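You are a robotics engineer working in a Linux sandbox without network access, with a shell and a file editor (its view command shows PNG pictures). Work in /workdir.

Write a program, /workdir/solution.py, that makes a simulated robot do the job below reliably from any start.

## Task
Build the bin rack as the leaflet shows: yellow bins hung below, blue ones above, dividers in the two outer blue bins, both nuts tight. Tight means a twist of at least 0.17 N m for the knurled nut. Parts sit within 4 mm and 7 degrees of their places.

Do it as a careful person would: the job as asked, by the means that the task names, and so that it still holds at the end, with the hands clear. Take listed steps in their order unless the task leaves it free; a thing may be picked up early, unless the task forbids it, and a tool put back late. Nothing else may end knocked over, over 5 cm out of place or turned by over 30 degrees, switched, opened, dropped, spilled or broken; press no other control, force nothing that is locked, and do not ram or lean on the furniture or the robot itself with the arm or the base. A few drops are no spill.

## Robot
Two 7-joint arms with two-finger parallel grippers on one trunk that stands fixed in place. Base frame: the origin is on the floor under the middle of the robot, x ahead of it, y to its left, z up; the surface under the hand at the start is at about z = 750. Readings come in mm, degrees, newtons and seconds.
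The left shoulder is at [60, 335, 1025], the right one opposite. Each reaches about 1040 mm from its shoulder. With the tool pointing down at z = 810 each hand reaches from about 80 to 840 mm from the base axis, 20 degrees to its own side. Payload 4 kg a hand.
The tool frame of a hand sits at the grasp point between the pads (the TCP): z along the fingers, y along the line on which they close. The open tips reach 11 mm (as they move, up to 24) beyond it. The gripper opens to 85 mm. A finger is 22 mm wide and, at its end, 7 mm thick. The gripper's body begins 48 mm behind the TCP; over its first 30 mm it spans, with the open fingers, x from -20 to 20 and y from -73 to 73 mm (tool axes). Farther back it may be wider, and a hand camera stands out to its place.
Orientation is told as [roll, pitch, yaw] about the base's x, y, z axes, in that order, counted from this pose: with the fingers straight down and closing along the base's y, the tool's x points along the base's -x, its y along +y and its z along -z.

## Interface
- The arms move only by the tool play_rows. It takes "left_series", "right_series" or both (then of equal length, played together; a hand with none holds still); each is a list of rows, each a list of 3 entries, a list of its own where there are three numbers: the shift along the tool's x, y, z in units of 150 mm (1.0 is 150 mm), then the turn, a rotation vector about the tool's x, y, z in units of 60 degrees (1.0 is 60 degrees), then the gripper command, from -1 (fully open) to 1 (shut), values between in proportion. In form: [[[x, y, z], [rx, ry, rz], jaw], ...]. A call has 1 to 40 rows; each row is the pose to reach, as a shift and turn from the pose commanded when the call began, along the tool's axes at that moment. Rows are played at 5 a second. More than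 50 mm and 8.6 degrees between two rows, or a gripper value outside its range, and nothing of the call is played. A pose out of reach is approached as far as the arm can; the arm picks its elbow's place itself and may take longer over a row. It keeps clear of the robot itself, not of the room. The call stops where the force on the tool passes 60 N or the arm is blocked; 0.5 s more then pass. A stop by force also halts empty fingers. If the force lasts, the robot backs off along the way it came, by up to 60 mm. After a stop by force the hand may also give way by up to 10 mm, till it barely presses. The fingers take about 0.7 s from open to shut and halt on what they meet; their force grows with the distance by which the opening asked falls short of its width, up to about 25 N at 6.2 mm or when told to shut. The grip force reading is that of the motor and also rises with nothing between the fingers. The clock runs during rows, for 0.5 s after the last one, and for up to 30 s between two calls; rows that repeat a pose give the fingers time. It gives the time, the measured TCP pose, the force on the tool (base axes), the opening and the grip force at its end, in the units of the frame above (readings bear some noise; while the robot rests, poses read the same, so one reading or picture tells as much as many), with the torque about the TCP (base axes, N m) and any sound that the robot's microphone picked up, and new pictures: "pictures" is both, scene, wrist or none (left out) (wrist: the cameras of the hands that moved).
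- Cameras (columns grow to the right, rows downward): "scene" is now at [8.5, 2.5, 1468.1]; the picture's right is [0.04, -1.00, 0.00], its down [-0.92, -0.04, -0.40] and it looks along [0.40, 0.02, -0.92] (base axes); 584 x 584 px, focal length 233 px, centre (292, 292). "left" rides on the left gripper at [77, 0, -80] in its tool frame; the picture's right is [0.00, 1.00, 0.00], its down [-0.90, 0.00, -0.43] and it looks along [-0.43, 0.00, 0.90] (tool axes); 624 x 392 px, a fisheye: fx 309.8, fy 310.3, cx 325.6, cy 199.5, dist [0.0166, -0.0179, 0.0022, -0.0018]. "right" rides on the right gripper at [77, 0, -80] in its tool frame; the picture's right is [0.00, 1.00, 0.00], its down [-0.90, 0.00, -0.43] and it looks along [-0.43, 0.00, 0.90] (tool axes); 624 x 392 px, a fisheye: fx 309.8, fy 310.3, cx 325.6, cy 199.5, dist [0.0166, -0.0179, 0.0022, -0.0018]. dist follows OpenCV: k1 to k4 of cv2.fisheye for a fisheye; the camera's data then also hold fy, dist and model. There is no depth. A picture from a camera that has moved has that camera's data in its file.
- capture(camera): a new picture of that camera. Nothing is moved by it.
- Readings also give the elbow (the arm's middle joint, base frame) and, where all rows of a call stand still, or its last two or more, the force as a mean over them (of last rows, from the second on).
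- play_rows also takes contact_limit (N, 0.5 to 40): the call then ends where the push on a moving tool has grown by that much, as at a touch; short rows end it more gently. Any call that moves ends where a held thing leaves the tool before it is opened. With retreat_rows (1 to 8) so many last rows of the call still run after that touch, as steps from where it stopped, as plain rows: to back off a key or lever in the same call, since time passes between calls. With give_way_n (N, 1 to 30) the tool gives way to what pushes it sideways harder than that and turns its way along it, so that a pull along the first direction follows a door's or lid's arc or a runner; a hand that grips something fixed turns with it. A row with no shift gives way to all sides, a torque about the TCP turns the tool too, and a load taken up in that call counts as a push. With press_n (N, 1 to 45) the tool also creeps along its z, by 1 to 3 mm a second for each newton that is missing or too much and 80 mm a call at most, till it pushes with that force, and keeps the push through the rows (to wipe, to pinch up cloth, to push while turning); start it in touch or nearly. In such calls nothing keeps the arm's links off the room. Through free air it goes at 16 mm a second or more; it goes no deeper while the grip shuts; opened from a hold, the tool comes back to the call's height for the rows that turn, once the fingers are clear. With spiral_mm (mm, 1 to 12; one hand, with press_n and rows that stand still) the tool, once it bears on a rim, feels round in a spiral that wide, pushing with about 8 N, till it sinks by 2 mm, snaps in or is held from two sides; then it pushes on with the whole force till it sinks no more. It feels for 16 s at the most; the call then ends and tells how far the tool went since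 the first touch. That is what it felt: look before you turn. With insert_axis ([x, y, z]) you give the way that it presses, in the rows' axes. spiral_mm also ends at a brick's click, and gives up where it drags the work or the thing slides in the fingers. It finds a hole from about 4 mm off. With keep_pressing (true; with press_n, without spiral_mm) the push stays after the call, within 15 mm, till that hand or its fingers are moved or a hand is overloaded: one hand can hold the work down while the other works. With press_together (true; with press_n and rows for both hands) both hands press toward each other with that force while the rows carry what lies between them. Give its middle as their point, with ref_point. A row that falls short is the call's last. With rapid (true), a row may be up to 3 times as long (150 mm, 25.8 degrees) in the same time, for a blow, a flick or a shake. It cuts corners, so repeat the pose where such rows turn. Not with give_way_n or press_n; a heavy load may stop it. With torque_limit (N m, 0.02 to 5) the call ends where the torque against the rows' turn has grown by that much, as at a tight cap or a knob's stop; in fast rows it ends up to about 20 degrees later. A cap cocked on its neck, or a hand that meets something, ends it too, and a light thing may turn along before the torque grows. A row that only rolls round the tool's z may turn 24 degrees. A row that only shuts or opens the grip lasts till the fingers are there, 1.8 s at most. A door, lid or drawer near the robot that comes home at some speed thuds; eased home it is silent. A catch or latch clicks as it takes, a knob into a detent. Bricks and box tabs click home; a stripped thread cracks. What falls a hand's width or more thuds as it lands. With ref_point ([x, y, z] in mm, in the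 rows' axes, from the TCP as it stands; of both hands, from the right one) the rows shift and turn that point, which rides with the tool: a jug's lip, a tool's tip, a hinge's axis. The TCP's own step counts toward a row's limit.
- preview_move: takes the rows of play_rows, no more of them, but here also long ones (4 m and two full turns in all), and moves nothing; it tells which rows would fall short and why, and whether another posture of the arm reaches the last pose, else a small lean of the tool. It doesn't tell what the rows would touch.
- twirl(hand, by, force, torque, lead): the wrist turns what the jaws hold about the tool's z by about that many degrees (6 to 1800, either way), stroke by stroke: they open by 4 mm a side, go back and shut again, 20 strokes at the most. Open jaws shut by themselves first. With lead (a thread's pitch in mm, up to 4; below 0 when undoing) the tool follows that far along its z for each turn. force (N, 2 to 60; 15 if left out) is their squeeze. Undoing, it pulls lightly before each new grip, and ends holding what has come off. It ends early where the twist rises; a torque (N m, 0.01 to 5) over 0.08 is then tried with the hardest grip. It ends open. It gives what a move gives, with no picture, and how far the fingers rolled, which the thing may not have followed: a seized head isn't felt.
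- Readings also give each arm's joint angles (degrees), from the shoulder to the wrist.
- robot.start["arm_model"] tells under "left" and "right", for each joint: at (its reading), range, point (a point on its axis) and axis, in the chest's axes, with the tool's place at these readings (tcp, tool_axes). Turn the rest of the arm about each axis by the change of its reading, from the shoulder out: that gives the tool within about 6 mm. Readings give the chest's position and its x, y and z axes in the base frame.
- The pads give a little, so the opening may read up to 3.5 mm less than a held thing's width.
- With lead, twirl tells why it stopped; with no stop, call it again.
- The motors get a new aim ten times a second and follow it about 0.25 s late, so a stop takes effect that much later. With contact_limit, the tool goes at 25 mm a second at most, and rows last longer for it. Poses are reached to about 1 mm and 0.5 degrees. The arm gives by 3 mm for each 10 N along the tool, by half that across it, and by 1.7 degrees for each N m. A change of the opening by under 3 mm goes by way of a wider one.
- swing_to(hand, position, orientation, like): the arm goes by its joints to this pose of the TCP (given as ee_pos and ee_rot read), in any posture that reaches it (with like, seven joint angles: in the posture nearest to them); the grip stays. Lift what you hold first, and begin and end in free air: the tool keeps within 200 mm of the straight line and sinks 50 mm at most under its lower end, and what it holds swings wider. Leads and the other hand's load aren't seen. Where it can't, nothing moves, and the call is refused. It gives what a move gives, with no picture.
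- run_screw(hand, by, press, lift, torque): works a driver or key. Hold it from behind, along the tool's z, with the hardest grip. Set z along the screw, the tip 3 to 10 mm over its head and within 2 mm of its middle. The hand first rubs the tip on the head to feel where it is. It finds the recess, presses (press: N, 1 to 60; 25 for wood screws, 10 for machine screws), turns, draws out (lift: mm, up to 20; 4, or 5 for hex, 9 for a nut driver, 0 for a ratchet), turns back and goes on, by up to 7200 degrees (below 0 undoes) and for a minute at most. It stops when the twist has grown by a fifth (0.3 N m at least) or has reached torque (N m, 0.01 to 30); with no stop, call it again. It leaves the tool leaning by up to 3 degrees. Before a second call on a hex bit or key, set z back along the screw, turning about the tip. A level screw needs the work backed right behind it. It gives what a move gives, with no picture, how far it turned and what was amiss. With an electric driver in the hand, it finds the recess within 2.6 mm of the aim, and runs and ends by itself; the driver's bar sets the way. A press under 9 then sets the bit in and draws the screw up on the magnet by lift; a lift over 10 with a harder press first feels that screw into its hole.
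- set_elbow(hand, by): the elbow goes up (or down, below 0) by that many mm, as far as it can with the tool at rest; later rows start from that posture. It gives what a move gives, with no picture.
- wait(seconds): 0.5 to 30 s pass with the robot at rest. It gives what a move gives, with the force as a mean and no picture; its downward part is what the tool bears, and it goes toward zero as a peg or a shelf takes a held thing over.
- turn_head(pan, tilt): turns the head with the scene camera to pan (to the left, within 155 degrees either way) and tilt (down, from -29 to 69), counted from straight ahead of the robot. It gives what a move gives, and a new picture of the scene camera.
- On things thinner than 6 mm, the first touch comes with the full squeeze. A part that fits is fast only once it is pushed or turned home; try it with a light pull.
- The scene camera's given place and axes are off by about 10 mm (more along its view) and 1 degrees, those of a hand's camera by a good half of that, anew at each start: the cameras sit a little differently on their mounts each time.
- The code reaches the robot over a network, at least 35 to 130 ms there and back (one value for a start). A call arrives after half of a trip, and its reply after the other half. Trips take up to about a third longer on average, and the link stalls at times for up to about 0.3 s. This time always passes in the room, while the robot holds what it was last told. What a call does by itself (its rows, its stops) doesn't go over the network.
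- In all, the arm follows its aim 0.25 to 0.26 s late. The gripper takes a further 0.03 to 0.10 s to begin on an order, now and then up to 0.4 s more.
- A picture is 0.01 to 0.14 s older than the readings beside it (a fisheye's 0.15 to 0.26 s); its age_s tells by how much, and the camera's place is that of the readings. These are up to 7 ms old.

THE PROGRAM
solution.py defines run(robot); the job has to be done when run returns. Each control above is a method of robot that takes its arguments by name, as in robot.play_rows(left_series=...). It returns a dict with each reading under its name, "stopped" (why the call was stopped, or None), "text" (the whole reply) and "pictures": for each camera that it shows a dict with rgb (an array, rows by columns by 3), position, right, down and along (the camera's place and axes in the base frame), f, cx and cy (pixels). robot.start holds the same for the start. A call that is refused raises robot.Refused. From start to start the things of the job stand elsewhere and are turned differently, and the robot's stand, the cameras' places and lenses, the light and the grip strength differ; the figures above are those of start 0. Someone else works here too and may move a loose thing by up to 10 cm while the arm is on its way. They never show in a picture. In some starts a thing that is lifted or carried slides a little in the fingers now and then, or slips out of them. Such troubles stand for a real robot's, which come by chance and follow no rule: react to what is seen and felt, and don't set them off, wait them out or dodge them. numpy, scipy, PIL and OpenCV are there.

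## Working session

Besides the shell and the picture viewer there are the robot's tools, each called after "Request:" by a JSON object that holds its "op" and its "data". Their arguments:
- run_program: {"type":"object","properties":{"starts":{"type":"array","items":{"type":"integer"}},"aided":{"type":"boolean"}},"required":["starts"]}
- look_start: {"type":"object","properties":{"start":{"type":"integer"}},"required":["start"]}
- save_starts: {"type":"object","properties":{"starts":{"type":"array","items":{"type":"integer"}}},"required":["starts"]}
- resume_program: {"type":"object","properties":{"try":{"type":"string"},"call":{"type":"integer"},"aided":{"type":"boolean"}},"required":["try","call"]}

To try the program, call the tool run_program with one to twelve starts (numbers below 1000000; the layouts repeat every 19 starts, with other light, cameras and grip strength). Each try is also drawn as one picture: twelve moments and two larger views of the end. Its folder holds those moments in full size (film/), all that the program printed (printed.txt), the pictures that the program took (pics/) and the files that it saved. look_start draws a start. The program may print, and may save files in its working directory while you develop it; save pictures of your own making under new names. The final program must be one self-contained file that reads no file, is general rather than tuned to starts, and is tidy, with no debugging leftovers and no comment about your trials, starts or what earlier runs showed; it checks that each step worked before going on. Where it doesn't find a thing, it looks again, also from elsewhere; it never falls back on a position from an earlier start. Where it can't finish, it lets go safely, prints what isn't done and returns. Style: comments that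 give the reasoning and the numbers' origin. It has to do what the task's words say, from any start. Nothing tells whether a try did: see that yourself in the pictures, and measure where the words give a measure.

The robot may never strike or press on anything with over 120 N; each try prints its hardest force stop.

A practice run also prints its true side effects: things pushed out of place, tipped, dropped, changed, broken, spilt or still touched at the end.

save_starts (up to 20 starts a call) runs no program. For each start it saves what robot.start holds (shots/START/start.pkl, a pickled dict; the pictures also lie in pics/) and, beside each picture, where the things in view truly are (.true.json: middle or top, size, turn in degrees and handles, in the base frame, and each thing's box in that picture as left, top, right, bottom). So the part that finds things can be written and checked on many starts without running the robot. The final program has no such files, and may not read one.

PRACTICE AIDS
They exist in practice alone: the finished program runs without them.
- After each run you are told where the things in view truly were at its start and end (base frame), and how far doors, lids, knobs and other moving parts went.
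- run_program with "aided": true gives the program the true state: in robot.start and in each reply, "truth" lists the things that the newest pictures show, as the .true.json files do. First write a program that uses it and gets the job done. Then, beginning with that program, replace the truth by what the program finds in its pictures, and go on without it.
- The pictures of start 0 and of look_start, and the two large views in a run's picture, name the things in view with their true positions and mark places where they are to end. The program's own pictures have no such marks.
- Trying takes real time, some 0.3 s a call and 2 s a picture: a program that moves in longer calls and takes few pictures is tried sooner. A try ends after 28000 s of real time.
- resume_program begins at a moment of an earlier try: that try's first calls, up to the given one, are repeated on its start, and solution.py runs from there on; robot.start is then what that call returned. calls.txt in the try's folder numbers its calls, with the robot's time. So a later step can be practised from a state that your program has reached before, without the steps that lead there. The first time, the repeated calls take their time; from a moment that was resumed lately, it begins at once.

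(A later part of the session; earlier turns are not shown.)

View /workdir/tmp/a.png

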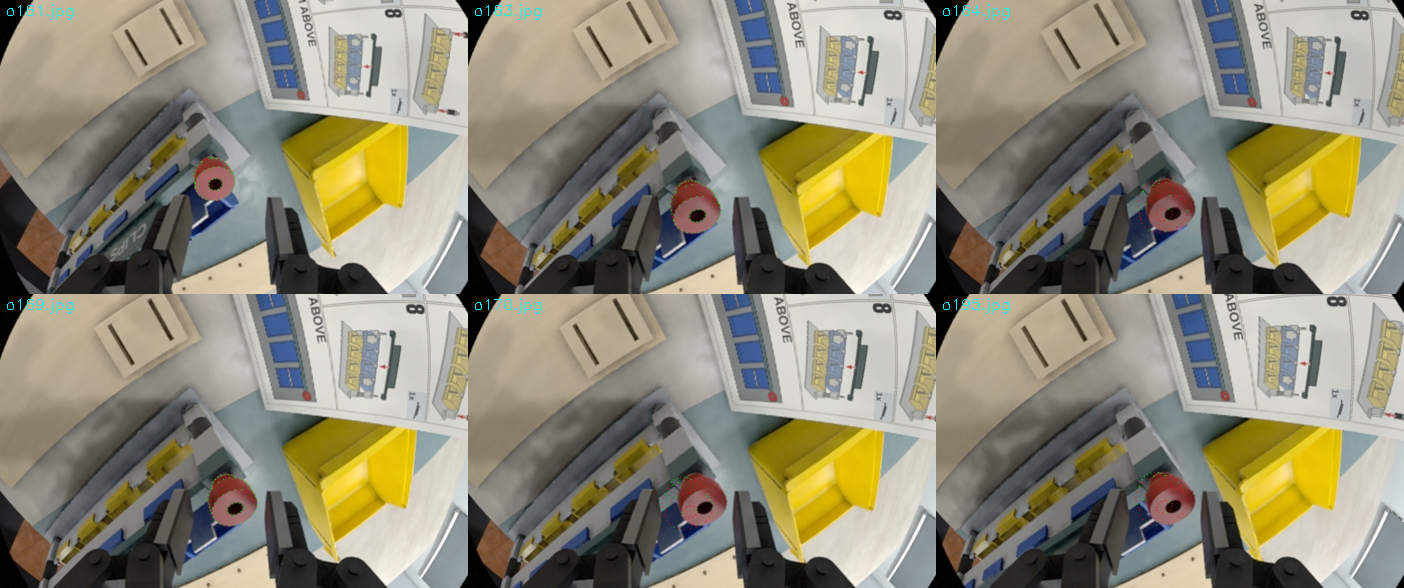

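```bash
cd /workdir; ls; wc -l src/*.py; ls dev; ls runs | tail -30
```

```text
__pycache__
dev
pics
runs
shots
solution.py
src
start0
surv
tmp
    74 src/p1_geom.py
    89 src/p2_cam.py
   109 src/p3a_shape.py
   116 src/p3b_parts.py
    99 src/p4_arm.py
   206 src/p5_hand.py
   244 src/p6_fit.py
   248 src/p7_find.py
   127 src/p85_seat.py
   303 src/p8_plan.py
   141 src/p90_job.py
   290 src/p92_look.py
   144 src/p94_work.py
    71 src/p96_nut.py
   202 src/p98_job.py
  2463 total
base0.py
base1.py
base2.py
brief.sh
cal0.py
cal1.py
cal2.py
crop.py
d_base.py
fitgeo.py
geo.py
lib.py
lib0.py
log.sh
m1.py
m2.py
m3.py
m4.py
m5.py
m6.py
m7.py
m8.py
m_q.py
m_survey.py
m_survey2.py
mk.sh
old_shape.py
show.py
sub.py
t_cal.py
t_clut.py
t_clut2.py
t_find.py
t_foot.py
t_foot2.py
t_foot3.py
t_gap.py
t_plan.py
t_tub.py
015_start0
016_start0
017_start0
018_start0
019_start0
020_start0
021_start0
022_start0
023_start0
024_start0
025_start0
026_start14
026_start8
026_start9
027_start8
028_start8
029_start8
030_start8
031_start8
032_start8
033_start19
033_start23
033_start25
033_start28
033_start29
033_start30
033_start32
033_start33
033_start37
034_start32
```

```bash
cd /workdir; cat src/p1_geom.py src/p3b_parts.py src/p4_arm.py
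```

```text
import collections
import copy
import functools
import itertools

import cv2
import numpy as np
from scipy import ndimage
from scipy.optimize import least_squares, linear_sum_assignment
from scipy.spatial.transform import Rotation

# ----------------------------------------------------------------------------
# Poses: 4 x 4 matrices in the base frame, mm and degrees
# ----------------------------------------------------------------------------
TABLE_Z = 750.0
X, Y, Z = np.eye(3)
UP = Z


def pose(position=(0, 0, 0), rotation=None):
    T = np.eye(4)
    T[:3, 3] = position
    if rotation is not None:
        T[:3, :3] = rotation
    return T


def turn(x=0.0, y=0.0, z=0.0):
    """The rotation matrix of a rotation vector in degrees."""
    return cv2.Rodrigues(np.radians(np.array([x, y, z], float)))[0]


def turn_vector(R):
    return Rotation.from_matrix(R[:3, :3]).as_rotvec(degrees=True)


def inverse(T):
    return pose(-T[:3, :3].T @ T[:3, 3], T[:3, :3].T)


def apply(T, points):
    return np.asarray(points, float) @ T[:3, :3].T + T[:3, 3]


def shifted(T, shift):
    return pose(shift) @ T


def backed(tool, distance):
    return tool @ pose(-distance * Z)


def nudged(T, step, centre):
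    """T shifted by step[:3] and turned by step[3:] about a centre, all in base axes."""
    R = turn(*step[3:])
    return pose(centre + step[:3] + R @ (T[:3, 3] - centre), R @ T[:3, :3])


def unit(v):
    return v / np.maximum(np.linalg.norm(v, axis=-1, keepdims=True), 1e-9)


def heading(T):
    return np.degrees(np.arctan2(T[1, 0], T[0, 0]))


def lean(T):
    return np.degrees(np.arccos(np.clip(T[2, 2], -1, 1)))


def gap(A, B):
    """How far two poses are apart: (mm, degrees)."""
    return (np.linalg.norm(A[:3, 3] - B[:3, 3]),
            np.linalg.norm(turn_vector(A[:3, :3].T @ B[:3, :3])))


# ----------------------------------------------------------------------------
# The kit's parts and the gripper, as measured in hand-camera pictures (mm)
# ----------------------------------------------------------------------------
POST_X, POST_TOP, COLLAR_TOP = 150.0, 160.0, 20.0
BLOCK_HEIGHT, SLEEVE_HEIGHT, SIGN_BLOCK_HEIGHT, NUT_HEIGHT = 36.0, 36.0, 17.5, 20.0
NOTCHES = (-102.0, -34.0, 34.0, 102.0)
BIN_WALL, HOOK_Y, HOOK_Z, SLOT_Y = 2.6, 36.1, 37.4, -1.8  # the middle and ceiling of the hook's gap


def make_bin():
    """Origin under its middle, +y toward the hook."""
    side = [(-32, 0), (33.7, 0), (33.7, 39.4), (-20.6, 39.4), (-40.7, 21), (-40.7, 10.3)]
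    inner = (BIN_WALL - 26.9, 26.9 - BIN_WALL)
    solids = [Prism(side, s * 26.9, s * inner[1], 0) for s in (-1, 1)]
    solids += [box(inner, (31.1, 33.7), (0, 39.4)), box(inner, (-32, 31.1), (0, BIN_WALL)),
               box(inner, (-40.7, -38.1), (10.3, 21)),
               Prism([(-32, 0), (-32, BIN_WALL), (-38.1, 10.3), (-40.7, 10.3)], *inner, 0),
               box((-20, 20), (33.7, 40.7), (37, 39.4)), box((-20, 20), (38.3, 40.7), (26.4, 37))]
    solids += [box((s * inner[1], s * 21.3), (SLOT_Y + 2 * t, SLOT_Y + 5.6 * t), (BIN_WALL, 35.2))
               for s in (-1, 1) for t in (-1, 1)]  # the ribs that form the divider's slots
    return Shape(solids)


def make_crosspiece(height, between):
    """Two end blocks with holes for the posts, and what joins them; x runs along it."""
    blocks = [box((s * 139.1, s * 160.9), (-8.9, 8.9), (0, height)) for s in (-1, 1)]
    rims = [edge for s in (-1, 1) for z, facing in ((height, 1), (0, -1))
            for edge in rim(oval(s * POST_X, 0, 5.4, 4.5, 12), z, facing)]
    return Shape(blocks + between, rims)


def make_rail():
    teeth = [Prism([(x - 12.8, 35.6), (x + 12.8, 35.6), (x + 10, 41.6), (x - 10, 41.6)], -1.6, 1.6, 1)
             for x in (-68, 0, 68)]
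    teeth += [Prism([(s * 123.2, 35.6), (s * 138.7, 35.6), (s * 136, 41.6), (s * 126, 41.6)], -1.6, 1.6, 1)
              for s in (-1, 1)]
    return make_crosspiece(35.6, teeth + [box((-139.1, 139.1), (-1.6, 1.6), (0, 35.6))])


def make_turned(steps, bore):
    """A round part from (radius, bottom, top) steps, with a hole through it."""
    hole = oval(0, 0, bore, bore, 12)
    return Shape([cylinder(0, 0, radius, z) for radius, *z in steps],
                 rim(hole, steps[-1][2], 1) + rim(hole, 0, -1))


def divider_solids(y):
    return [box((-23.2, 23.2), (y - 1.4, y + 1.4), (0, 34)), box((-10.9, 10.9), (y - 1.4, y + 1.4), (34, 47.3))]


HOLDER_SLOTS = (-22.5, 22.5)
HOLDER_BLOCK = box((-31, 31), (-36.5, 36.5), (0, 9.5))
SHAPES = {
    # The foot's origin lies between the posts; the bins hang over its plate, on the -y side.
    "foot": Shape([box((-165, 165), (-105, 25), (0, 6))]
                  + [cylinder(s * POST_X, 0, radius, z, 16) for s in (-1, 1)
                     for radius, z in ((8.6, (6, COLLAR_TOP)), (3.9, (COLLAR_TOP, POST_TOP - 2)))]),
    "bin": make_bin(),
    "rail": make_rail(),
    "sign": make_crosspiece(17.2, [box((-139.1, 139.1), (-4.8, 4.8), (9.3, 17.2)),
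                                   box((-99.7, 99.7), (-1.7, 1.7), (17.2, 51.3))]),
    "sleeve": make_turned([(9.8, 0, 35.7)], 4.9),
    "nut": make_turned([(7.9, 0, 9.7), (12, 9.7, NUT_HEIGHT)], 4.0),
    "divider": Shape(divider_solids(0)),
    "holder": Shape([HOLDER_BLOCK]),
    # Alone, a white divider hardly shows from afar; the pair in its wooden holder does.
    "full holder": Shape([solid for y in HOLDER_SLOTS for solid in divider_solids(y)] + [HOLDER_BLOCK]),
}
COLOURS = {"foot": "grey", "rail": "grey", "sign": "dark", "sleeve": "black", "nut": "red",
           "divider": "grey", "holder": "pale", "full holder": "pale"}


def tip_depth(opening):
    """How far the fingertips reach beyond the TCP: they swing on links 57.15 mm long."""
    return 11 + np.sqrt(57.15 ** 2 - (opening / 2 - 5.5) ** 2) - np.sqrt(57.15 ** 2 - 37.05 ** 2)


@functools.lru_cache(None)
def pad_shape(opening):
    """The finger ends as the camera sees them; their near edge is bevelled."""
    y, tip = opening / 2, tip_depth(opening) + 0.3
    return Shape([box((-10.8, 10.0), (s * y, s * (y + 7)), (tip - 37.5, tip)) for s in (-1, 1)], spacing=1.5)


@functools.lru_cache(None)
def gripper_shape(opening, with_camera=True, filled=False):
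    """The hand at an opening in whole mm, a little larger than it is; filled, nothing may pass between its fingers."""
    y, tip = opening / 2, tip_depth(opening)
    solids = [box((-20, 20), (-38, 38), (-100, -48))]
    for s in (-1, 1):
        solids += [box((-11, 11), (s * y, s * (y + 7)), (tip - 38, tip)),
                   Prism([(s * (y + 7), tip - 5), (s * (y + 11), tip - 7), (s * (y + 14), tip - 20),
                          (s * (y + 14), tip - 44), (s * (y + 7), tip - 44)], -9, 9, 0),
                   Prism([(s * y, tip - 39), (s * (y + 33), tip - 42), (s * max(y + 33, 60), -100), (s * 5, -100)],
                         -19, 19, 0)]
    if filled:
        solids.append(box((-11, 11), (-y - 7, y + 7), (-48, tip_depth(0))))
    if with_camera:
        solids += [cylinder(0, 0, 45, (-310, -100), 8), box((-55, -20), (-16, 16), (-122, -82)),
                   box((64, 99), (-14, 14), (-118, -80)), box((20, 72), (-47, 47), (-168, -112))]
    return Shape(solids, spacing=6)


class Part:
    def __init__(self, kind, T, colour=None, shape=None, placed=False):
        self.kind, self.pose, self.colour = kind, T, colour or COLOURS.get(kind)
        self.shape, self.placed = shape or SHAPES[kind], placed

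    @property
    def middle(self):
        return apply(self.pose, self.shape.middle)

    def __str__(self):
        return f"{self.colour} bin" if self.kind == "bin" else self.kind


# ----------------------------------------------------------------------------
# Arms: a model of their reach
# ----------------------------------------------------------------------------
# Lengths between the joints that robot.start["arm_model"] lists.
UPPER_ARM, FOREARM, WRIST_TO_TCP = 420.8, 314.4, 309.5
SIDE = {"left": 1.0, "right": -1.0}
DOWN = np.diag([-1.0, 1.0, -1.0])  # the tool's axes at roll, pitch, yaw = 0


def tool_axes(yaw, pitch=0.0, roll=0.0):
    return turn(z=yaw) @ turn(y=pitch) @ turn(x=roll) @ DOWN


def shoulder(hand):
    return np.array([60.0, SIDE[hand] * 335.0, 1025.0])


def arm_points(hand, tools, swivel=10.0):
    """Shoulder, elbow and wrist for a stack of tool poses, the elbow raised and swung out by swivel."""
    root, wrist = shoulder(hand), tools[:, :3, 3] - WRIST_TO_TCP * tools[:, :3, 2]
    length = np.linalg.norm(wrist - root, axis=1, keepdims=True)
    ahead = (wrist - root) / length
    above = unit(UP - ahead * ahead[:, 2:])
    out = np.cos(np.radians(swivel)) * above + SIDE[hand] * np.sin(np.radians(swivel)) * np.cross(above, ahead)
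    cosine = np.clip((UPPER_ARM ** 2 + length ** 2 - FOREARM ** 2) / (2 * UPPER_ARM * length), -1, 1 - 1e-9)
    return root, root + UPPER_ARM * (ahead * cosine + out * np.sqrt(1 - cosine ** 2)), wrist


def arms_apart(hand, tools, other, other_tool, other_elbow=None):
    """For each pose, how near the middle lines of the two arms come, from the elbows to the grippers."""
    def spine(name, poses, known_elbow=None):
        _, elbow, wrist = arm_points(name, poses)
        elbow = elbow if known_elbow is None else known_elbow[None]
        s = np.linspace(0, 1, 7)[None, :, None]
        flange = poses[:, :3, 3] - 100 * poses[:, :3, 2]
        return np.concatenate([a[:, None] + s * (b - a)[:, None] for a, b in ((elbow, wrist), (wrist, flange))], 1)

    apart = spine(hand, tools)[:, :, None] - spine(other, other_tool[None], other_elbow)[0]
    return np.linalg.norm(apart, axis=3).min((1, 2))


def joint_angles(hand, tools):
    """Joint angles for a stack of tool poses, and how many mm of stretch the arm has left."""
    def about(axis, angles):
        return Rotation.from_euler(axis, angles[:, None]).as_matrix()

    side = SIDE[hand]
    root, elbow, wrist = arm_points(hand, tools)
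    upper = (elbow - root) / UPPER_ARM
    q1, q2 = np.arctan2(upper[:, 1], upper[:, 0]), np.arccos(np.clip(upper[:, 2], -1, 1))
    R = about("z", q1) @ about("y", q2)
    fore = np.einsum("nji,nj->ni", R, unit(wrist - elbow))
    q3, q4 = np.arctan2(fore[:, 1], fore[:, 0]), np.arccos(np.clip(fore[:, 2], -1, 1))
    W = (R @ about("z", q3) @ about("y", q4)).transpose(0, 2, 1) @ tools[:, :3, :3]
    q5, q6 = np.arctan2(W[:, 1, 2], W[:, 0, 2]), np.arccos(np.clip(W[:, 2, 2], -1, 1))
    q7 = np.arctan2(-W[:, 2, 1], W[:, 2, 0])
    angles = np.degrees(np.stack([-side * q1, q2, side * q3, q4, side * q5, q6, side * q7], 1))
    return angles, UPPER_ARM + FOREARM - np.linalg.norm(wrist - root, axis=1)


def reach_margin(hand, tools):
    """Degrees that the tightest joint has to spare at each pose (ranges from arm_model).

    The wrist is kept bent and off its side, since rows cannot follow through its singular pose.
    """
    q, stretch = joint_angles(hand, tools)
    return np.min([np.minimum(q[:, 3] - 2, 2.0 * stretch), 145 - q[:, 3], 126 - q[:, 1],
                   150 - np.abs(q[:, 4]), q[:, 5] - 8, 117 - q[:, 5], 175 - np.abs(q[:, 6])], axis=0)


def blend(A, B, shares, long_way=False):
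    """Poses between A and B: the tool's axis swings the short way and it rolls either way."""
    def split(R):
        axis = np.cross(-UP, R[:, 2])
        swing = unit(axis) * np.arctan2(np.linalg.norm(axis), -R[2, 2])
        rest = cv2.Rodrigues(-swing)[0] @ R @ DOWN
        return swing, np.arctan2(rest[1, 0], rest[0, 0])

    (swing_a, roll_a), (swing_b, roll_b) = split(A[:3, :3]), split(B[:3, :3])
    roll = (roll_b - roll_a + np.pi) % (2 * np.pi) - np.pi
    if long_way:
        roll -= np.copysign(2 * np.pi, roll)
    s = np.asarray(shares, float)[:, None]
    poses = np.tile(np.eye(4), (len(s), 1, 1))
    poses[:, :3, :3] = (Rotation.from_rotvec(swing_a + s * (swing_b - swing_a))
                        * Rotation.from_rotvec((roll_a + s * roll) * UP)).as_matrix() @ DOWN
    poses[:, :3, 3] = A[:3, 3] + s * (B[:3, 3] - A[:3, 3])
    return poses


def sweep(hand, A, B, count=24):
    """Poses from A to B, rolling the way on which the last joint does not pass its stop."""
    shares = np.linspace(0, 1, count + 1)
    poses = blend(A, B, shares)
    if np.abs(np.diff(joint_angles(hand, poses)[0][:, 6])).max() > 180:
        poses = blend(A, B, shares, long_way=True)
    return poses
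```

```bash
cd /workdir; cat src/p5_hand.py src/p8_plan.py
```

```text
# ----------------------------------------------------------------------------
# Hands: playing rows and taking pictures
# ----------------------------------------------------------------------------
# The arm lands on steps of 1 mm and 0.5 degrees; this is the variance of such rounding.
ROUNDING = np.diag([1.0] * 3 + [0.25] * 3) / 12


class Setback(Exception):
    """A step did not go as planned; the job looks again and tries anew."""

    def __init__(self, reason, part=None):
        super().__init__(reason)
        self.part = part  # the part whose place is no longer known


def eased(count):
    """Shares of a way, for count rows that set off and arrive gently (top speed 1.5 times the mean)."""
    s = np.arange(1, count + 1) / count
    return s * s * (3 - 2 * s)


def line(start, goal, step):
    """Evenly spaced poses up to goal, at most step mm and step / 2 degrees apart."""
    distance, angle = gap(start, goal)
    count = int(np.ceil(max(distance, 2 * angle, 1e-3) / step))
    return blend(start, goal, np.arange(1, count + 1) / count)


class Hand:
    def __init__(self, rig, name):
        self.rig, self.name = rig, name
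        self.mount = MOUNT
        self.offsets = []  # between the tool as the pictures tell it and as the readings do
        self.order = self.opening  # the opening last asked for
        self.load = self.grip = self.grasp = None  # the part held, its pose in the tool's frame, and how
        self.tries = 0  # how often the load was brought to its place anew
        self.lose_aim()

    def read(self, key):
        return np.array(self.rig.reading[f"{self.name}_{key}"], float)

    @property
    def opening(self):
        return float(self.read("gripper_width"))

    @property
    def wrench(self):
        """Force and torque on the tool; the force as a mean, where the last call ended at rest."""
        mean = f"{self.name}_mean force" in self.rig.reading
        return np.r_[self.read("mean force" if mean else "force"), self.read("moment")]

    def told_pose(self):
        roll, pitch, yaw = self.read("ee_rot")
        return pose(self.read("ee_pos"), tool_axes(yaw, pitch, roll))

    @property
    def tool(self):
        """The tool's pose, in the same frame as everything that its camera measures."""
        told, offset = self.told_pose(), np.mean(self.offsets[-20:] or [np.zeros(6)], axis=0)
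        return pose(told[:3, 3] + offset[:3], turn(*offset[3:]) @ told[:3, :3])

    @property
    def body(self):
        return Part("hand", self.tool, shape=gripper_shape(round(max(self.opening, self.order))))

    def apart(self, tools, other_tool=None):
        """How near this arm comes to the other one at each pose."""
        other = self.rig.other(self)
        other_tool = other.tool if other_tool is None else other_tool
        return arms_apart(self.name, tools, other.name, other_tool, other.read("elbow"))

    @property
    def astray(self):
        """The robot picks the elbow's place; over many rows it wanders, even across the shoulder's top."""
        angles, elbow = self.read("joint angles"), arm_points(self.name, self.tool[None])[1][0]
        return min(angles[1], angles[5]) < 0 or np.linalg.norm(self.read("elbow") - elbow) > 130

    def raise_elbow(self):
        low = arm_points(self.name, self.tool[None])[1][0, 2] - self.read("elbow")[2]
        if low > 20:
            self.rig.call("set_elbow", hand=self.name, by=float(low))

    def can_follow(self, path):
        """The robot's own word on whether the arm gets through these poses."""
        chosen = np.array(path)[np.linspace(0, len(path) - 1, min(len(path), 40)).round().astype(int)]
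        reply = self.rig.call("preview_move", **{f"{self.name}_series": self.rows(chosen)})
        return f"{self.name} hand would fall short" not in reply

    def view(self):
        """The picture that came with the last reading."""
        view = View(self.rig.reading["pictures"][self.name], self.opening, self.mount)
        view.hand, view.bodies = self, [self.rig.other(self).body]
        told = self.told_pose()
        self.offsets.append(np.r_[view.tool[:3, 3] - told[:3, 3], turn_vector(view.tool[:3, :3] @ told[:3, :3].T)])
        return view

    # Rows count from the commanded pose, which no reading gives.  So it is carried along
    # as the aim, with its covariance, and each reading in free air corrects it a little.
    def lose_aim(self):
        self.aim, self.doubt = self.tool, 12 * ROUNDING

    def follow(self, path, touched):
        """Moves the aim to the path's end, or after a touch to where on it the tool stands."""
        aim, unsure = path[-1], np.zeros(6)
        if touched:
            legs = zip([self.aim, *path], path)
            places = [(T, b[:3, 3] - a[:3, 3]) for a, b in legs for T in blend(a, b, np.linspace(0, 1, 9))]
            tool = self.tool
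            aim, step = min(places, key=lambda place: np.hypot(*gap(place[0], tool)))
            unsure[:3] = 2 * unit(step)
        lever = np.eye(6)
        lever[:3, 3:] = np.radians(np.cross(np.eye(3), aim[:3, 3] - self.aim[:3, 3])).T
        self.aim, self.doubt = aim, lever @ self.doubt @ lever.T + 0.1 * ROUNDING + np.outer(unsure, unsure)
        if np.linalg.norm(self.read("force")) < 2.5 and np.linalg.norm(self.read("moment")) < 0.15:
            tool = self.tool
            miss = np.r_[tool[:3, 3] - aim[:3, 3], turn_vector(tool[:3, :3] @ aim[:3, :3].T)]
            if np.abs(miss).max() > 4:
                self.lose_aim()
                return
            gain = self.doubt @ np.linalg.inv(self.doubt + 1.5 * ROUNDING)
            self.aim, self.doubt = nudged(aim, gain @ miss, aim[:3, 3]), self.doubt - gain @ self.doubt

    def rows(self, poses):
        jaw, rows, last = float(np.clip(1 - self.order / 42.5, -1, 1)), [], np.zeros(3)
        for step in inverse(self.aim) @ poses:
            short = turn_vector(step)  # beyond half a turn, the vector has to go on growing
            last = min(short, short - 360 * unit(short), key=lambda vector: np.linalg.norm(vector - last))
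            rows.append([(step[:3, 3] / 150).tolist(), (last / 60).tolist(), jaw])
        return rows

    def way(self, start, goal, speed=40.0):
        """Row poses from start to goal, at most speed mm and speed / 5 degrees apart."""
        coarse = sweep(self.name, start, goal)
        distance, angle = np.sum([gap(a, b) for a, b in zip(coarse, coarse[1:])], axis=0)
        long_way = gap(coarse[12], blend(start, goal, [0.5])[0])[1] > 1
        count = int(np.ceil(1.5 * max(distance, 5 * angle, 1e-3) / speed))
        return blend(start, goal, eased(count), long_way)

    def play(self, path, **options):
        return self.rig.play({self: path}, **options)

    def set_opening(self, opening, **options):
        self.order = opening
        return self.play([self.aim], **options)

    @property
    def holds(self):
        """The pads give, so a held part reads up to 3.5 mm thin; empty fingers shut to nothing."""
        return self.opening > max(self.grasp.width - 5, 1.2)

    def look(self):
        """A new picture; two rows of rest, since a picture is a quarter second older than its pose."""
        self.play([self.aim], rest=1, picture=True)
        return self.view()


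class Rig:
    """The robot with its newest reading."""

    def __init__(self, robot):
        self.robot, self.reading = robot, robot.start
        self.left, self.right = Hand(self, "left"), Hand(self, "right")
        self.hands = (self.left, self.right)

    def other(self, hand):
        return self.left if hand is self.right else self.right

    def call(self, control, **arguments):
        try:
            reply = getattr(self.robot, control)(**arguments)
        except self.robot.Refused as refusal:
            raise Setback(f"{control} was refused: {refusal}") from None
        if "time_s" in reply:
            self.reading = {key: value for key, value in self.reading.items() if "mean" not in key} | dict(reply)
        return reply

    def play(self, paths, rest=0, picture=False, **options):
        """Leads each hand through its poses; gives the reason if a call ended early."""
        count = max(len(path) for path in paths.values()) + rest
        paths = {hand: np.array(path)[np.minimum(np.arange(count), len(path) - 1)] for hand, path in paths.items()}
        done, stop = 0, None
        while done < count and not stop:
            # A call takes 40 rows, and a rotation vector is unambiguous below half a turn.
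            end = min(done + 40, count)
            for hand, path in paths.items():
                end = min([end] + [i for i in range(done + 1, end) if gap(hand.aim, path[i])[1] > 165])
            series = {f"{hand.name}_series": hand.rows(path[done:end]) for hand, path in paths.items()}
            if picture and end == count:
                options["pictures"] = "wrist"
            reply = self.call("play_rows", **series, **options)
            stop = reply["stopped"] or ("out of reach" if "out of reach" in reply["text"] else None)
            touched = bool(stop) and "as was asked" in reply["text"]
            for hand, path in paths.items():
                if (stop and not touched) or "press_n" in options or "give_way_n" in options:
                    hand.lose_aim()
                else:
                    hand.follow(path[done:end], touched)
                if hand.load:
                    hand.load.pose = hand.tool @ hand.grip
                    if "left the tool" in (stop or "") or not hand.holds:
                        part, hand.load = hand.load, None
                        raise Setback(f"the {part} slipped out of the fingers", part)
            done = end
        return stop


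# ----------------------------------------------------------------------------
# Planning: grasps, room and routes
# ----------------------------------------------------------------------------
ARMS_APART = 170.0  # the links are up to 110 mm thick, and the robot picks its elbows' places itself
STANDOFF = 70.0  # from this far back, the camera has the grasped spot in the middle of its picture


class Grasp:
    """A way to hold a part: the tool's pose in the part's frame, and the openings that go with it."""

    def __init__(self, contact, closing, approach, width, depth, play, cost):
        axes = np.c_[np.cross(closing, approach), closing, approach]
        self.pose = pose(np.add(contact, approach * (depth - tip_depth(width))), axes)
        self.width, self.cost = width, cost
        self.wide, self.loose = round(min(width + 2 * play, 85)), round(width + 5)


def pinches(contact, closing, approach, width, depths, leans=(0, 15, 30), cost=0.0, plays=(9, 4)):
    """Grasps of one spot: leaning about the closing line, with the tips so deep beyond the spot."""
    return [Grasp(contact, flip * closing, turn(*(angle * closing)) @ approach, width, depth, play,
                  cost + 0.03 * abs(angle) + 0.5 * i + 0.7 * j)
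            for angle in sorted({s * a for a in leans for s in (-1, 1)}) for flip in (-1, 1)
            for i, depth in enumerate(depths) for j, play in enumerate(plays)]


def all_grasps():
    """Each kind's grasps; those that cost 3 or more serve to pick up what has fallen over."""
    grasps = {kind: [] for kind in ("bin", "rail", "sign", "sleeve", "nut", "divider")}
    grasps["bin"] += pinches((0, 35.9, 32), Y, -Z, 9.6, (18, 9))  # hook and back wall together
    grasps["bin"] += pinches((0, 8, 33), X, -Z, 53.8, (22, 14, 6, 2), cost=0.3)
    grasps["bin"] += pinches((0, 0, 10), X, Z, 53.8, (12,), cost=3)
    grasps["bin"] += pinches((0, -22, 16), X, Y, 53.8, (10,), cost=3)
    grasps["bin"] += pinches((0, 20, 16), X, -Y, 53.8, (10,), cost=3)
    for s in (-1, 1):
        grasps["bin"] += pinches((s * 25.6, 17.5, 32), X, -Z, BIN_WALL, (20, 8), (0,), 1.0, (5,))
        grasps["bin"] += pinches((s * 25.6, -22, 29), X, -Z, BIN_WALL, (16, 8), (0, 15, 30), 1.5, (5,))
        grasps["bin"] += pinches((s * 16, 24, 19.7), Z, -s * X, 39.4, (8,), (0, 20), 3)
        for x in (-34, 34):
            grasps["rail"] += pinches((x, 0, 17.8), Z, s * Y, 35.6, (6, 4), (0,), 3)
        for x in (-119.5, 119.5):
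            grasps["sign"] += pinches((x, 0, 13.25), Z, s * Y, 7.9, (5, 3), (0,), 3, (6,))
        grasps["divider"] += pinches((0, 0, 14), X, s * Y, 46.4, (0.9,), (0,), 3)
    for x in (0, -25, 25, -50, 50):
        grasps["rail"] += pinches((x, 0, 26), Y, -Z, 3.2, (19, 11, 6), cost=abs(x) / 30)
        grasps["sign"] += pinches((x, 0, 40), Y, -Z, 3.4, (19, 13, 7), cost=abs(x) / 30)
    grasps["sleeve"] += pinches((0, 0, 24), Y, -Z, 19.6, (15, 8, 3), (0, 30, 40, 50), plays=(12, 5))
    grasps["sleeve"] += pinches((0, 0, 24), Y, -Z, 19.6, (8, 3), (8, 17), 1, (5,))
    grasps["sleeve"] += pinches((0, 0, 20), Y, -Z, 19.6, (2,), (50, 90), 3)
    grasps["nut"] += pinches((0, 0, 15), Y, -Z, 24, (11, 5), (0,), plays=(12, 5))
    grasps["nut"] += pinches((0, 0, 15), Y, -Z, 24, (7, 3.5), (15, 25), 0.5, (12, 5))
    grasps["nut"] += pinches((0, 0, 4), Y, Z, 15.8, (3,), (0, 15), 3)
    grasps["nut"] += pinches((0, 0, -2), Y, X, 15.8, (6,), (0,), 3)
    grasps["divider"] += pinches((0, 0, 37), Y, -Z, 2.8, (18, 9), plays=(7,))
    grasps["divider"] += pinches((0, 0, 43), X, -Z, 21.8, (2,), (0, 20), 2, (6,))
    return grasps


GRASPS = all_grasps()
SYMMETRIES = {"bin": [np.eye(4)],
              "nut": [pose(rotation=turn(z=a)) for a in range(0, 360, 15)],
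              "sleeve": [pose([0, 0, z], turn(x=over) @ turn(z=a))
                         for z, over in ((0, 0), (35.7, 180)) for a in range(0, 360, 15)],
              **{kind: [np.eye(4), pose(rotation=turn(z=180))] for kind in ("rail", "sign", "divider")}}


def separation(shape, T, other, other_T, far=30.0):
    """The gap between two shapes, up to far: wherever convex solids meet, an edge of one is in the other."""
    relative = inverse(T) @ other_T
    least = far
    for a, b, move in ((shape, other, relative), (other, shape, inverse(relative))):
        middle = apply(move, b.middle)
        if np.linalg.norm(middle - np.clip(middle, a.low, a.high)) > b.radius + far:
            return far
        points = apply(move, b.points)
        points = points[((points > a.low - far) & (points < a.high + far)).all(1)]
        if len(points):
            least = min(least, a.distance(points).min())
    return least


def can_share(part, first, second, symmetry):
    """Whether a second hand can come to a part that the first one holds, and the first can then leave."""
    giver, taker = first.pose, symmetry @ second.pose
    opened = gripper_shape(second.wide)
    return (all(separation(gripper_shape(first.loose), backed(giver, d), opened, backed(taker, e)) > 2.5
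                for d, e in ((0, 0), (0, 15), (0, 35), (15, 0), (35, 0)))
            and all(separation(opened, backed(taker, d), part.shape, np.eye(4)) > 0.3 for d in (0, 15)))


# at, to: the part's poses, among its symmetric ones, where the hand takes it and where it puts it
Move = collections.namedtuple("Move", "cost hand grasp at to")
# take and put are the same move, or else the part changes hands at one of the meetings
Errand = collections.namedtuple("Errand", "cost part take put place meetings symmetry", defaults=((), None))
# Where two hands may meet: before the chest, at a lean of up to 90 degrees.
MEETINGS = np.array([pose(spot, turn(z=azimuth) @ turn(y=dip) @ turn(z=roll) @ DOWN)
                     for spot in itertools.product((420, 520), (-90, 0, 90), (890, 950, 1020))
                     for azimuth in range(0, 360, 30) for dip in range(15, 91, 15) for roll in range(0, 360, 15)])


class World:
    """What is known to be where."""

    def __init__(self):
        self.parts, self.clutter = [], np.zeros((0, 3))
        self.grid = self.bare = None  # a map of the free table
        self.failed = []  # holds that went wrong lately; others are tried first

    def room(self, shape, T, ignore=()):
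        """The gap between a shape and the nearest thing, up to 30 mm."""
        least = min([30.0] + [separation(shape, T, p.shape, p.pose) for p in self.parts if p not in ignore])
        points = apply(inverse(T), self.clutter)
        points = points[((points > shape.low - 40) & (points < shape.high + 40)).all(1)]
        # The clutter's points lie loosely on its surface, so it gets 10 mm more.
        return min(least, shape.distance(points).min() - 10) if len(points) else least

    def hand_cost(self, part, T, grasp, taking):
        """What speaks against the hand's way in (taking) or out at a part at T; inf if it is barred."""
        tool = T @ grasp.pose
        gripper = gripper_shape(grasp.wide if taking else grasp.loose)
        ground = apply(T, part.shape.corners)[:, 2].min() if taking else TABLE_Z
        tips = apply(tool, gripper_shape(round(grasp.width)).corners)[:, 2]
        if tips.min() < min(ground, GROUNDS[1]) + 0.4:
            return np.inf
        ways = [(gripper, backed(tool, d)) for d in (0, 15, 35, STANDOFF)]
        if taking and min(separation(shape, at, part.shape, T) for shape, at in ways[:2]) < 0.3:
            return np.inf
        ways += [(gripper_shape(round(grasp.width)), shifted(tool, h * UP)) for h in (20, 50, 90)]
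        # A hung bin is located by its rail, so the fingers may come close to that.
        guides = [p for p in self.parts if p.kind == "rail" and p.placed and part.kind == "bin" and not taking]
        least = 30.0
        for shape, at in ways:
            least = min(least, self.room(shape, at, [part] + guides))
            if min([least] + [separation(shape, at, p.shape, p.pose) for p in guides]) < 1.2:
                return np.inf
        return 0.4 * max(0.0, 7 - least) + 0.04 * max(0.0, 20 - least)

    def stances(self, hand, part, T, grasp, rise):
        """A part at T looks the same turned by its symmetries: those poses with their cost in reach."""
        poses = np.array([T @ S for S in SYMMETRIES[part.kind]])
        tools = poses @ grasp.pose
        steep = tools[:, 2, 2] < -0.55
        if not steep.any():
            return []
        poses, tools = poses[steep], tools[steep]
        margin = np.min([reach_margin(hand.name, T)
                         for T in (tools, shifted(tools, rise * UP), backed(tools, STANDOFF))], axis=0)
        costs = 0.12 * np.maximum(0, 25 - margin) + 0.3 * np.maximum(0, 14 - margin)
        return sorted([(c, P) for c, P, m in zip(costs, poses, margin) if m > 7], key=lambda pair: pair[0])

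    def best_stance(self, stances, part, grasp, taking):
        best = (np.inf, None)
        for cost, T in stances:
            if cost >= best[0]:
                break
            best = min(best, (cost + self.hand_cost(part, T, grasp, taking), T), key=lambda pair: pair[0])
        return best

    def can_take(self, holds, part):
        return any(self.best_stance(self.stances(hand, part, part.pose, grasp, 45), part, grasp, True)[0] < np.inf
                   for hand, grasp in holds)

    def moves(self, holds, part, source, place):
        """Ways to take a part at source and put it in a place with one of the holds (hand, grasp), best first.

        Either end may be None.  With both given, the search stops once the best way is known.
        """
        options, free = [], [(0.0, None)]
        for hand, grasp in holds:
            take = free if source is None else self.stances(hand, part, source, grasp, 45)
            put = take and (self.stances(hand, part, place.pose, grasp, place.rise) if place else free)
            if put:
                cost = grasp.cost + self.failed.count((hand, grasp))
                options.append((cost + take[0][0] + put[0][0], cost, hand, grasp, take, put))
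        moves = []
        for least, cost, hand, grasp, take, put in sorted(options, key=lambda option: option[0]):
            if source is not None and place and moves and least >= moves[0].cost:
                break
            take_cost, at = take[0] if take is free else self.best_stance(take, part, grasp, True)
            if take_cost < np.inf:
                put_cost, to = put[0] if put is free else self.best_stance(put, part, grasp, False)
                if put_cost < np.inf:
                    moves.append(Move(cost + take_cost + put_cost, hand, grasp, at, to))
                    moves.sort(key=lambda move: move.cost)
        return moves

    def direct(self, holds, part, source, place):
        moves = self.moves(holds, part, source, place)
        return Errand(moves[0].cost, part, moves[0], moves[0], place) if moves else None

    def relay(self, takes, part, place):
        """An errand on which one hand passes the part to the other in the air, or None."""
        hands = {take.hand.rig.other(take.hand) for take in takes}
        puts = self.moves(itertools.product(hands, GRASPS[part.kind]), part, None, place)
        pairs = [(take, put) for take in takes for put in puts if take.hand is not put.hand]
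        for take, put in sorted(pairs, key=lambda pair: pair[0].cost + pair[1].cost):
            for S in SYMMETRIES[part.kind][::3 if part.kind in ROUND else 1]:
                if can_share(part, take.grasp, put.grasp, S):
                    meetings = self.meetings(part, take, put, S)
                    if meetings:
                        return Errand(take.cost + put.cost + 3, part, take, put, place, meetings, S)
        return None

    def meetings(self, part, take, put, symmetry):
        """Poses of the giving tool, best first, at which both arms have the part well within reach."""
        poses = MEETINGS @ inverse(take.grasp.pose)
        takers = poses @ symmetry @ put.grasp.pose
        margin = np.min([reach_margin(hand.name, backed(tools, d))
                         for hand, tools in ((take.hand, MEETINGS), (put.hand, takers)) for d in (0, STANDOFF)], axis=0)
        # Low, so that a fall is short, and with both hands from above.
        costs = -np.minimum(margin, 30) + 0.05 * poses[:, 2, 3] + 15 * np.maximum(MEETINGS[:, 2, 2], takers[:, 2, 2])
        found, gripper = [], gripper_shape(60)
        for i in np.argsort(np.where(margin > 14, costs, np.inf))[:min(300, (margin > 14).sum())]:
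            bodies = [(part.shape, poses[i])] + [(gripper, backed(T[i], d)) for T in (MEETINGS, takers) for d in (0, STANDOFF)]
            if (arms_apart(take.hand.name, MEETINGS[i:i + 1], put.hand.name, takers[i])[0] > 130
                    and all(apply(T, shape.corners)[:, 2].min() > TABLE_Z + 60 and self.room(shape, T, [part]) > 28
                            for shape, T in bodies)):
                found.append(MEETINGS[i])
                if len(found) == 5:
                    break
        return found

    def bare_spots(self, part):
        """Upright poses on free table, those first that both hands reach best."""
        nearest = min(p.middle[0] for p in self.parts)  # the floor beyond the table's edge looks bare too
        spots = np.array([(x, y, TABLE_Z) for x in np.arange(nearest, 700, 12) for y in range(-560, 561, 12)])
        under = part.shape.points[::4] - part.shape.middle
        ranked = []
        for yaw in [0] if part.kind in ROUND else range(0, 360 // len(SYMMETRIES[part.kind]), 30):
            R = turn(z=yaw)
            free = self.bare[self.grid.cells(spots[:, None] + under @ R.T)].min(1) > 0.7
            ranked += [pose(spot - R @ part.shape.middle * [1, 1, 0], R) for spot in spots[free]]
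        chosen = []
        for T in sorted(ranked, key=lambda T: np.linalg.norm(apply(T, part.shape.middle)[:2] - [450, 0])):
            if all(gap(T, other)[0] > 50 or gap(T, other)[1] > 70 for other in chosen):
                if self.room(part.shape, T, [part]) > 14:
                    chosen.append(T)
                    yield T

    def route(self, hand, goal):
        """Poses by way of which the hand and its load get to goal, no higher than they must."""
        start, load = hand.aim, [hand.load] if hand.load else []
        bodies = [(gripper_shape(round(max(hand.opening, hand.order)), filled=True), np.eye(4))]
        bodies += [(part.shape, hand.grip) for part in load]
        other = hand.rig.other(hand)
        other_body = other.body

        def room(tool):
            gaps = [self.room(shape, tool @ T, load) for shape, T in bodies]
            gaps += [separation(shape, tool @ T, other_body.shape, other_body.pose) for shape, T in bodies]
            return min(gaps + [lowest(tool) - TABLE_Z - 45])  # over pens, pegs and parts that someone has moved

        def lowest(tool):
            return min(apply(tool @ T, shape.corners)[:, 2].min() for shape, T in bodies)

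        # The ends may be nearer to things than the way between them.
        wanted = 26 if load else 18  # a load may slide down in the fingers
        need_start, need_goal = min(room(start) - 1, wanted), min(room(goal) - 1, wanted)
        apart = min(ARMS_APART - 20, hand.apart(start[None])[0] - 5)
        home = shoulder(hand.name)
        for floor, pull in [(0, 0)] + list(itertools.product(range(830, 1040, 30), (0, 45, -45, 90))):
            vias = [shifted(T, max(0.0, floor - lowest(T)) * UP + pull * unit((home - T[:3, 3]) * [1, 1, 0]))
                    for T in (start, goal)]
            legs = [sweep(hand.name, a, b, int(2 + max(gap(a, b)[0] / 12, count)))
                    for a, b, count in ((start, vias[0], 0), (*vias, 48), (vias[1], goal, 0))]
            if reach_margin(hand.name, np.concatenate(legs)[2:]).min() < min(4, reach_margin(hand.name, start[None])[0]):
                continue
            if hand.apart(np.concatenate(legs)).min() < apart:
                continue
            ends = [(need_start, start), (need_goal, goal)]
            if all(room(T) >= min([wanted] + [need + 0.15 * gap(T, end)[0] for need, end in ends])
                   for T in np.concatenate(legs)):
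                return vias + [goal]
        return None

    def lookouts(self, hand, holds, distance):
        """Poses from which the hand's camera sees the other hand's load from the side, best first.

        holds: the poses that the other hand will take meanwhile; the first is the one to look at.
        """
        other, angles = hand.rig.other(hand), list(itertools.product(range(0, 360, 15), (22, 32, 45)))
        part, spot = other.load, holds[0][:3, 3]
        axes = [tool_axes(yaw, dip - 65) for yaw, dip in angles]  # the camera looks 25 degrees off the tool's z
        tools = np.array([pose(spot - R @ (distance * MOUNT[:3, 2] + MOUNT[:3, 3]), R) for R in axes])
        looks, margin = tools[:, :3, :3] @ MOUNT[:3, 2], reach_margin(hand.name, tools)
        # The holding camera cannot tell what moves in the plane between the pads: look across that.
        costs = (4 * (1 - np.abs(looks @ other.tool[:3, 1])) + 0.08 * np.maximum(0, 30 - margin)
                 + 0.001 * np.linalg.norm(tools[:, :3, 3] - hand.aim[:3, 3], axis=1))
        possible = np.all([margin > 10] + [hand.apart(tools, T) > ARMS_APART for T in holds], 0)
        gripper, holder, found = gripper_shape(10), other.body, []
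        points = apply(holds[0] @ other.grip, part.shape.points[::3])
        for cost, T in sorted(zip(costs[possible], tools[possible]), key=lambda pair: pair[0]):
            if (apply(T, gripper.corners)[:, 2].min() > TABLE_Z + 50 and self.room(gripper, T, [part]) > 22
                    and all(separation(gripper, T, holder.shape, hold) > 22
                            and separation(gripper, T, part.shape, hold @ other.grip) > 22 for hold in holds)):
                eyes = apply(T, MOUNT[:3, 3]) + 0 * points
                hidden = np.any([p.shape.crosses(apply(inverse(p.pose), points), apply(inverse(p.pose), eyes))
                                 for p in self.parts + [holder] if p is not part], axis=0)
                found.append((cost + 3 * hidden.mean(), T))
                if len(found) == 12:
                    break
        return sorted(found, key=lambda pair: pair[0])
```

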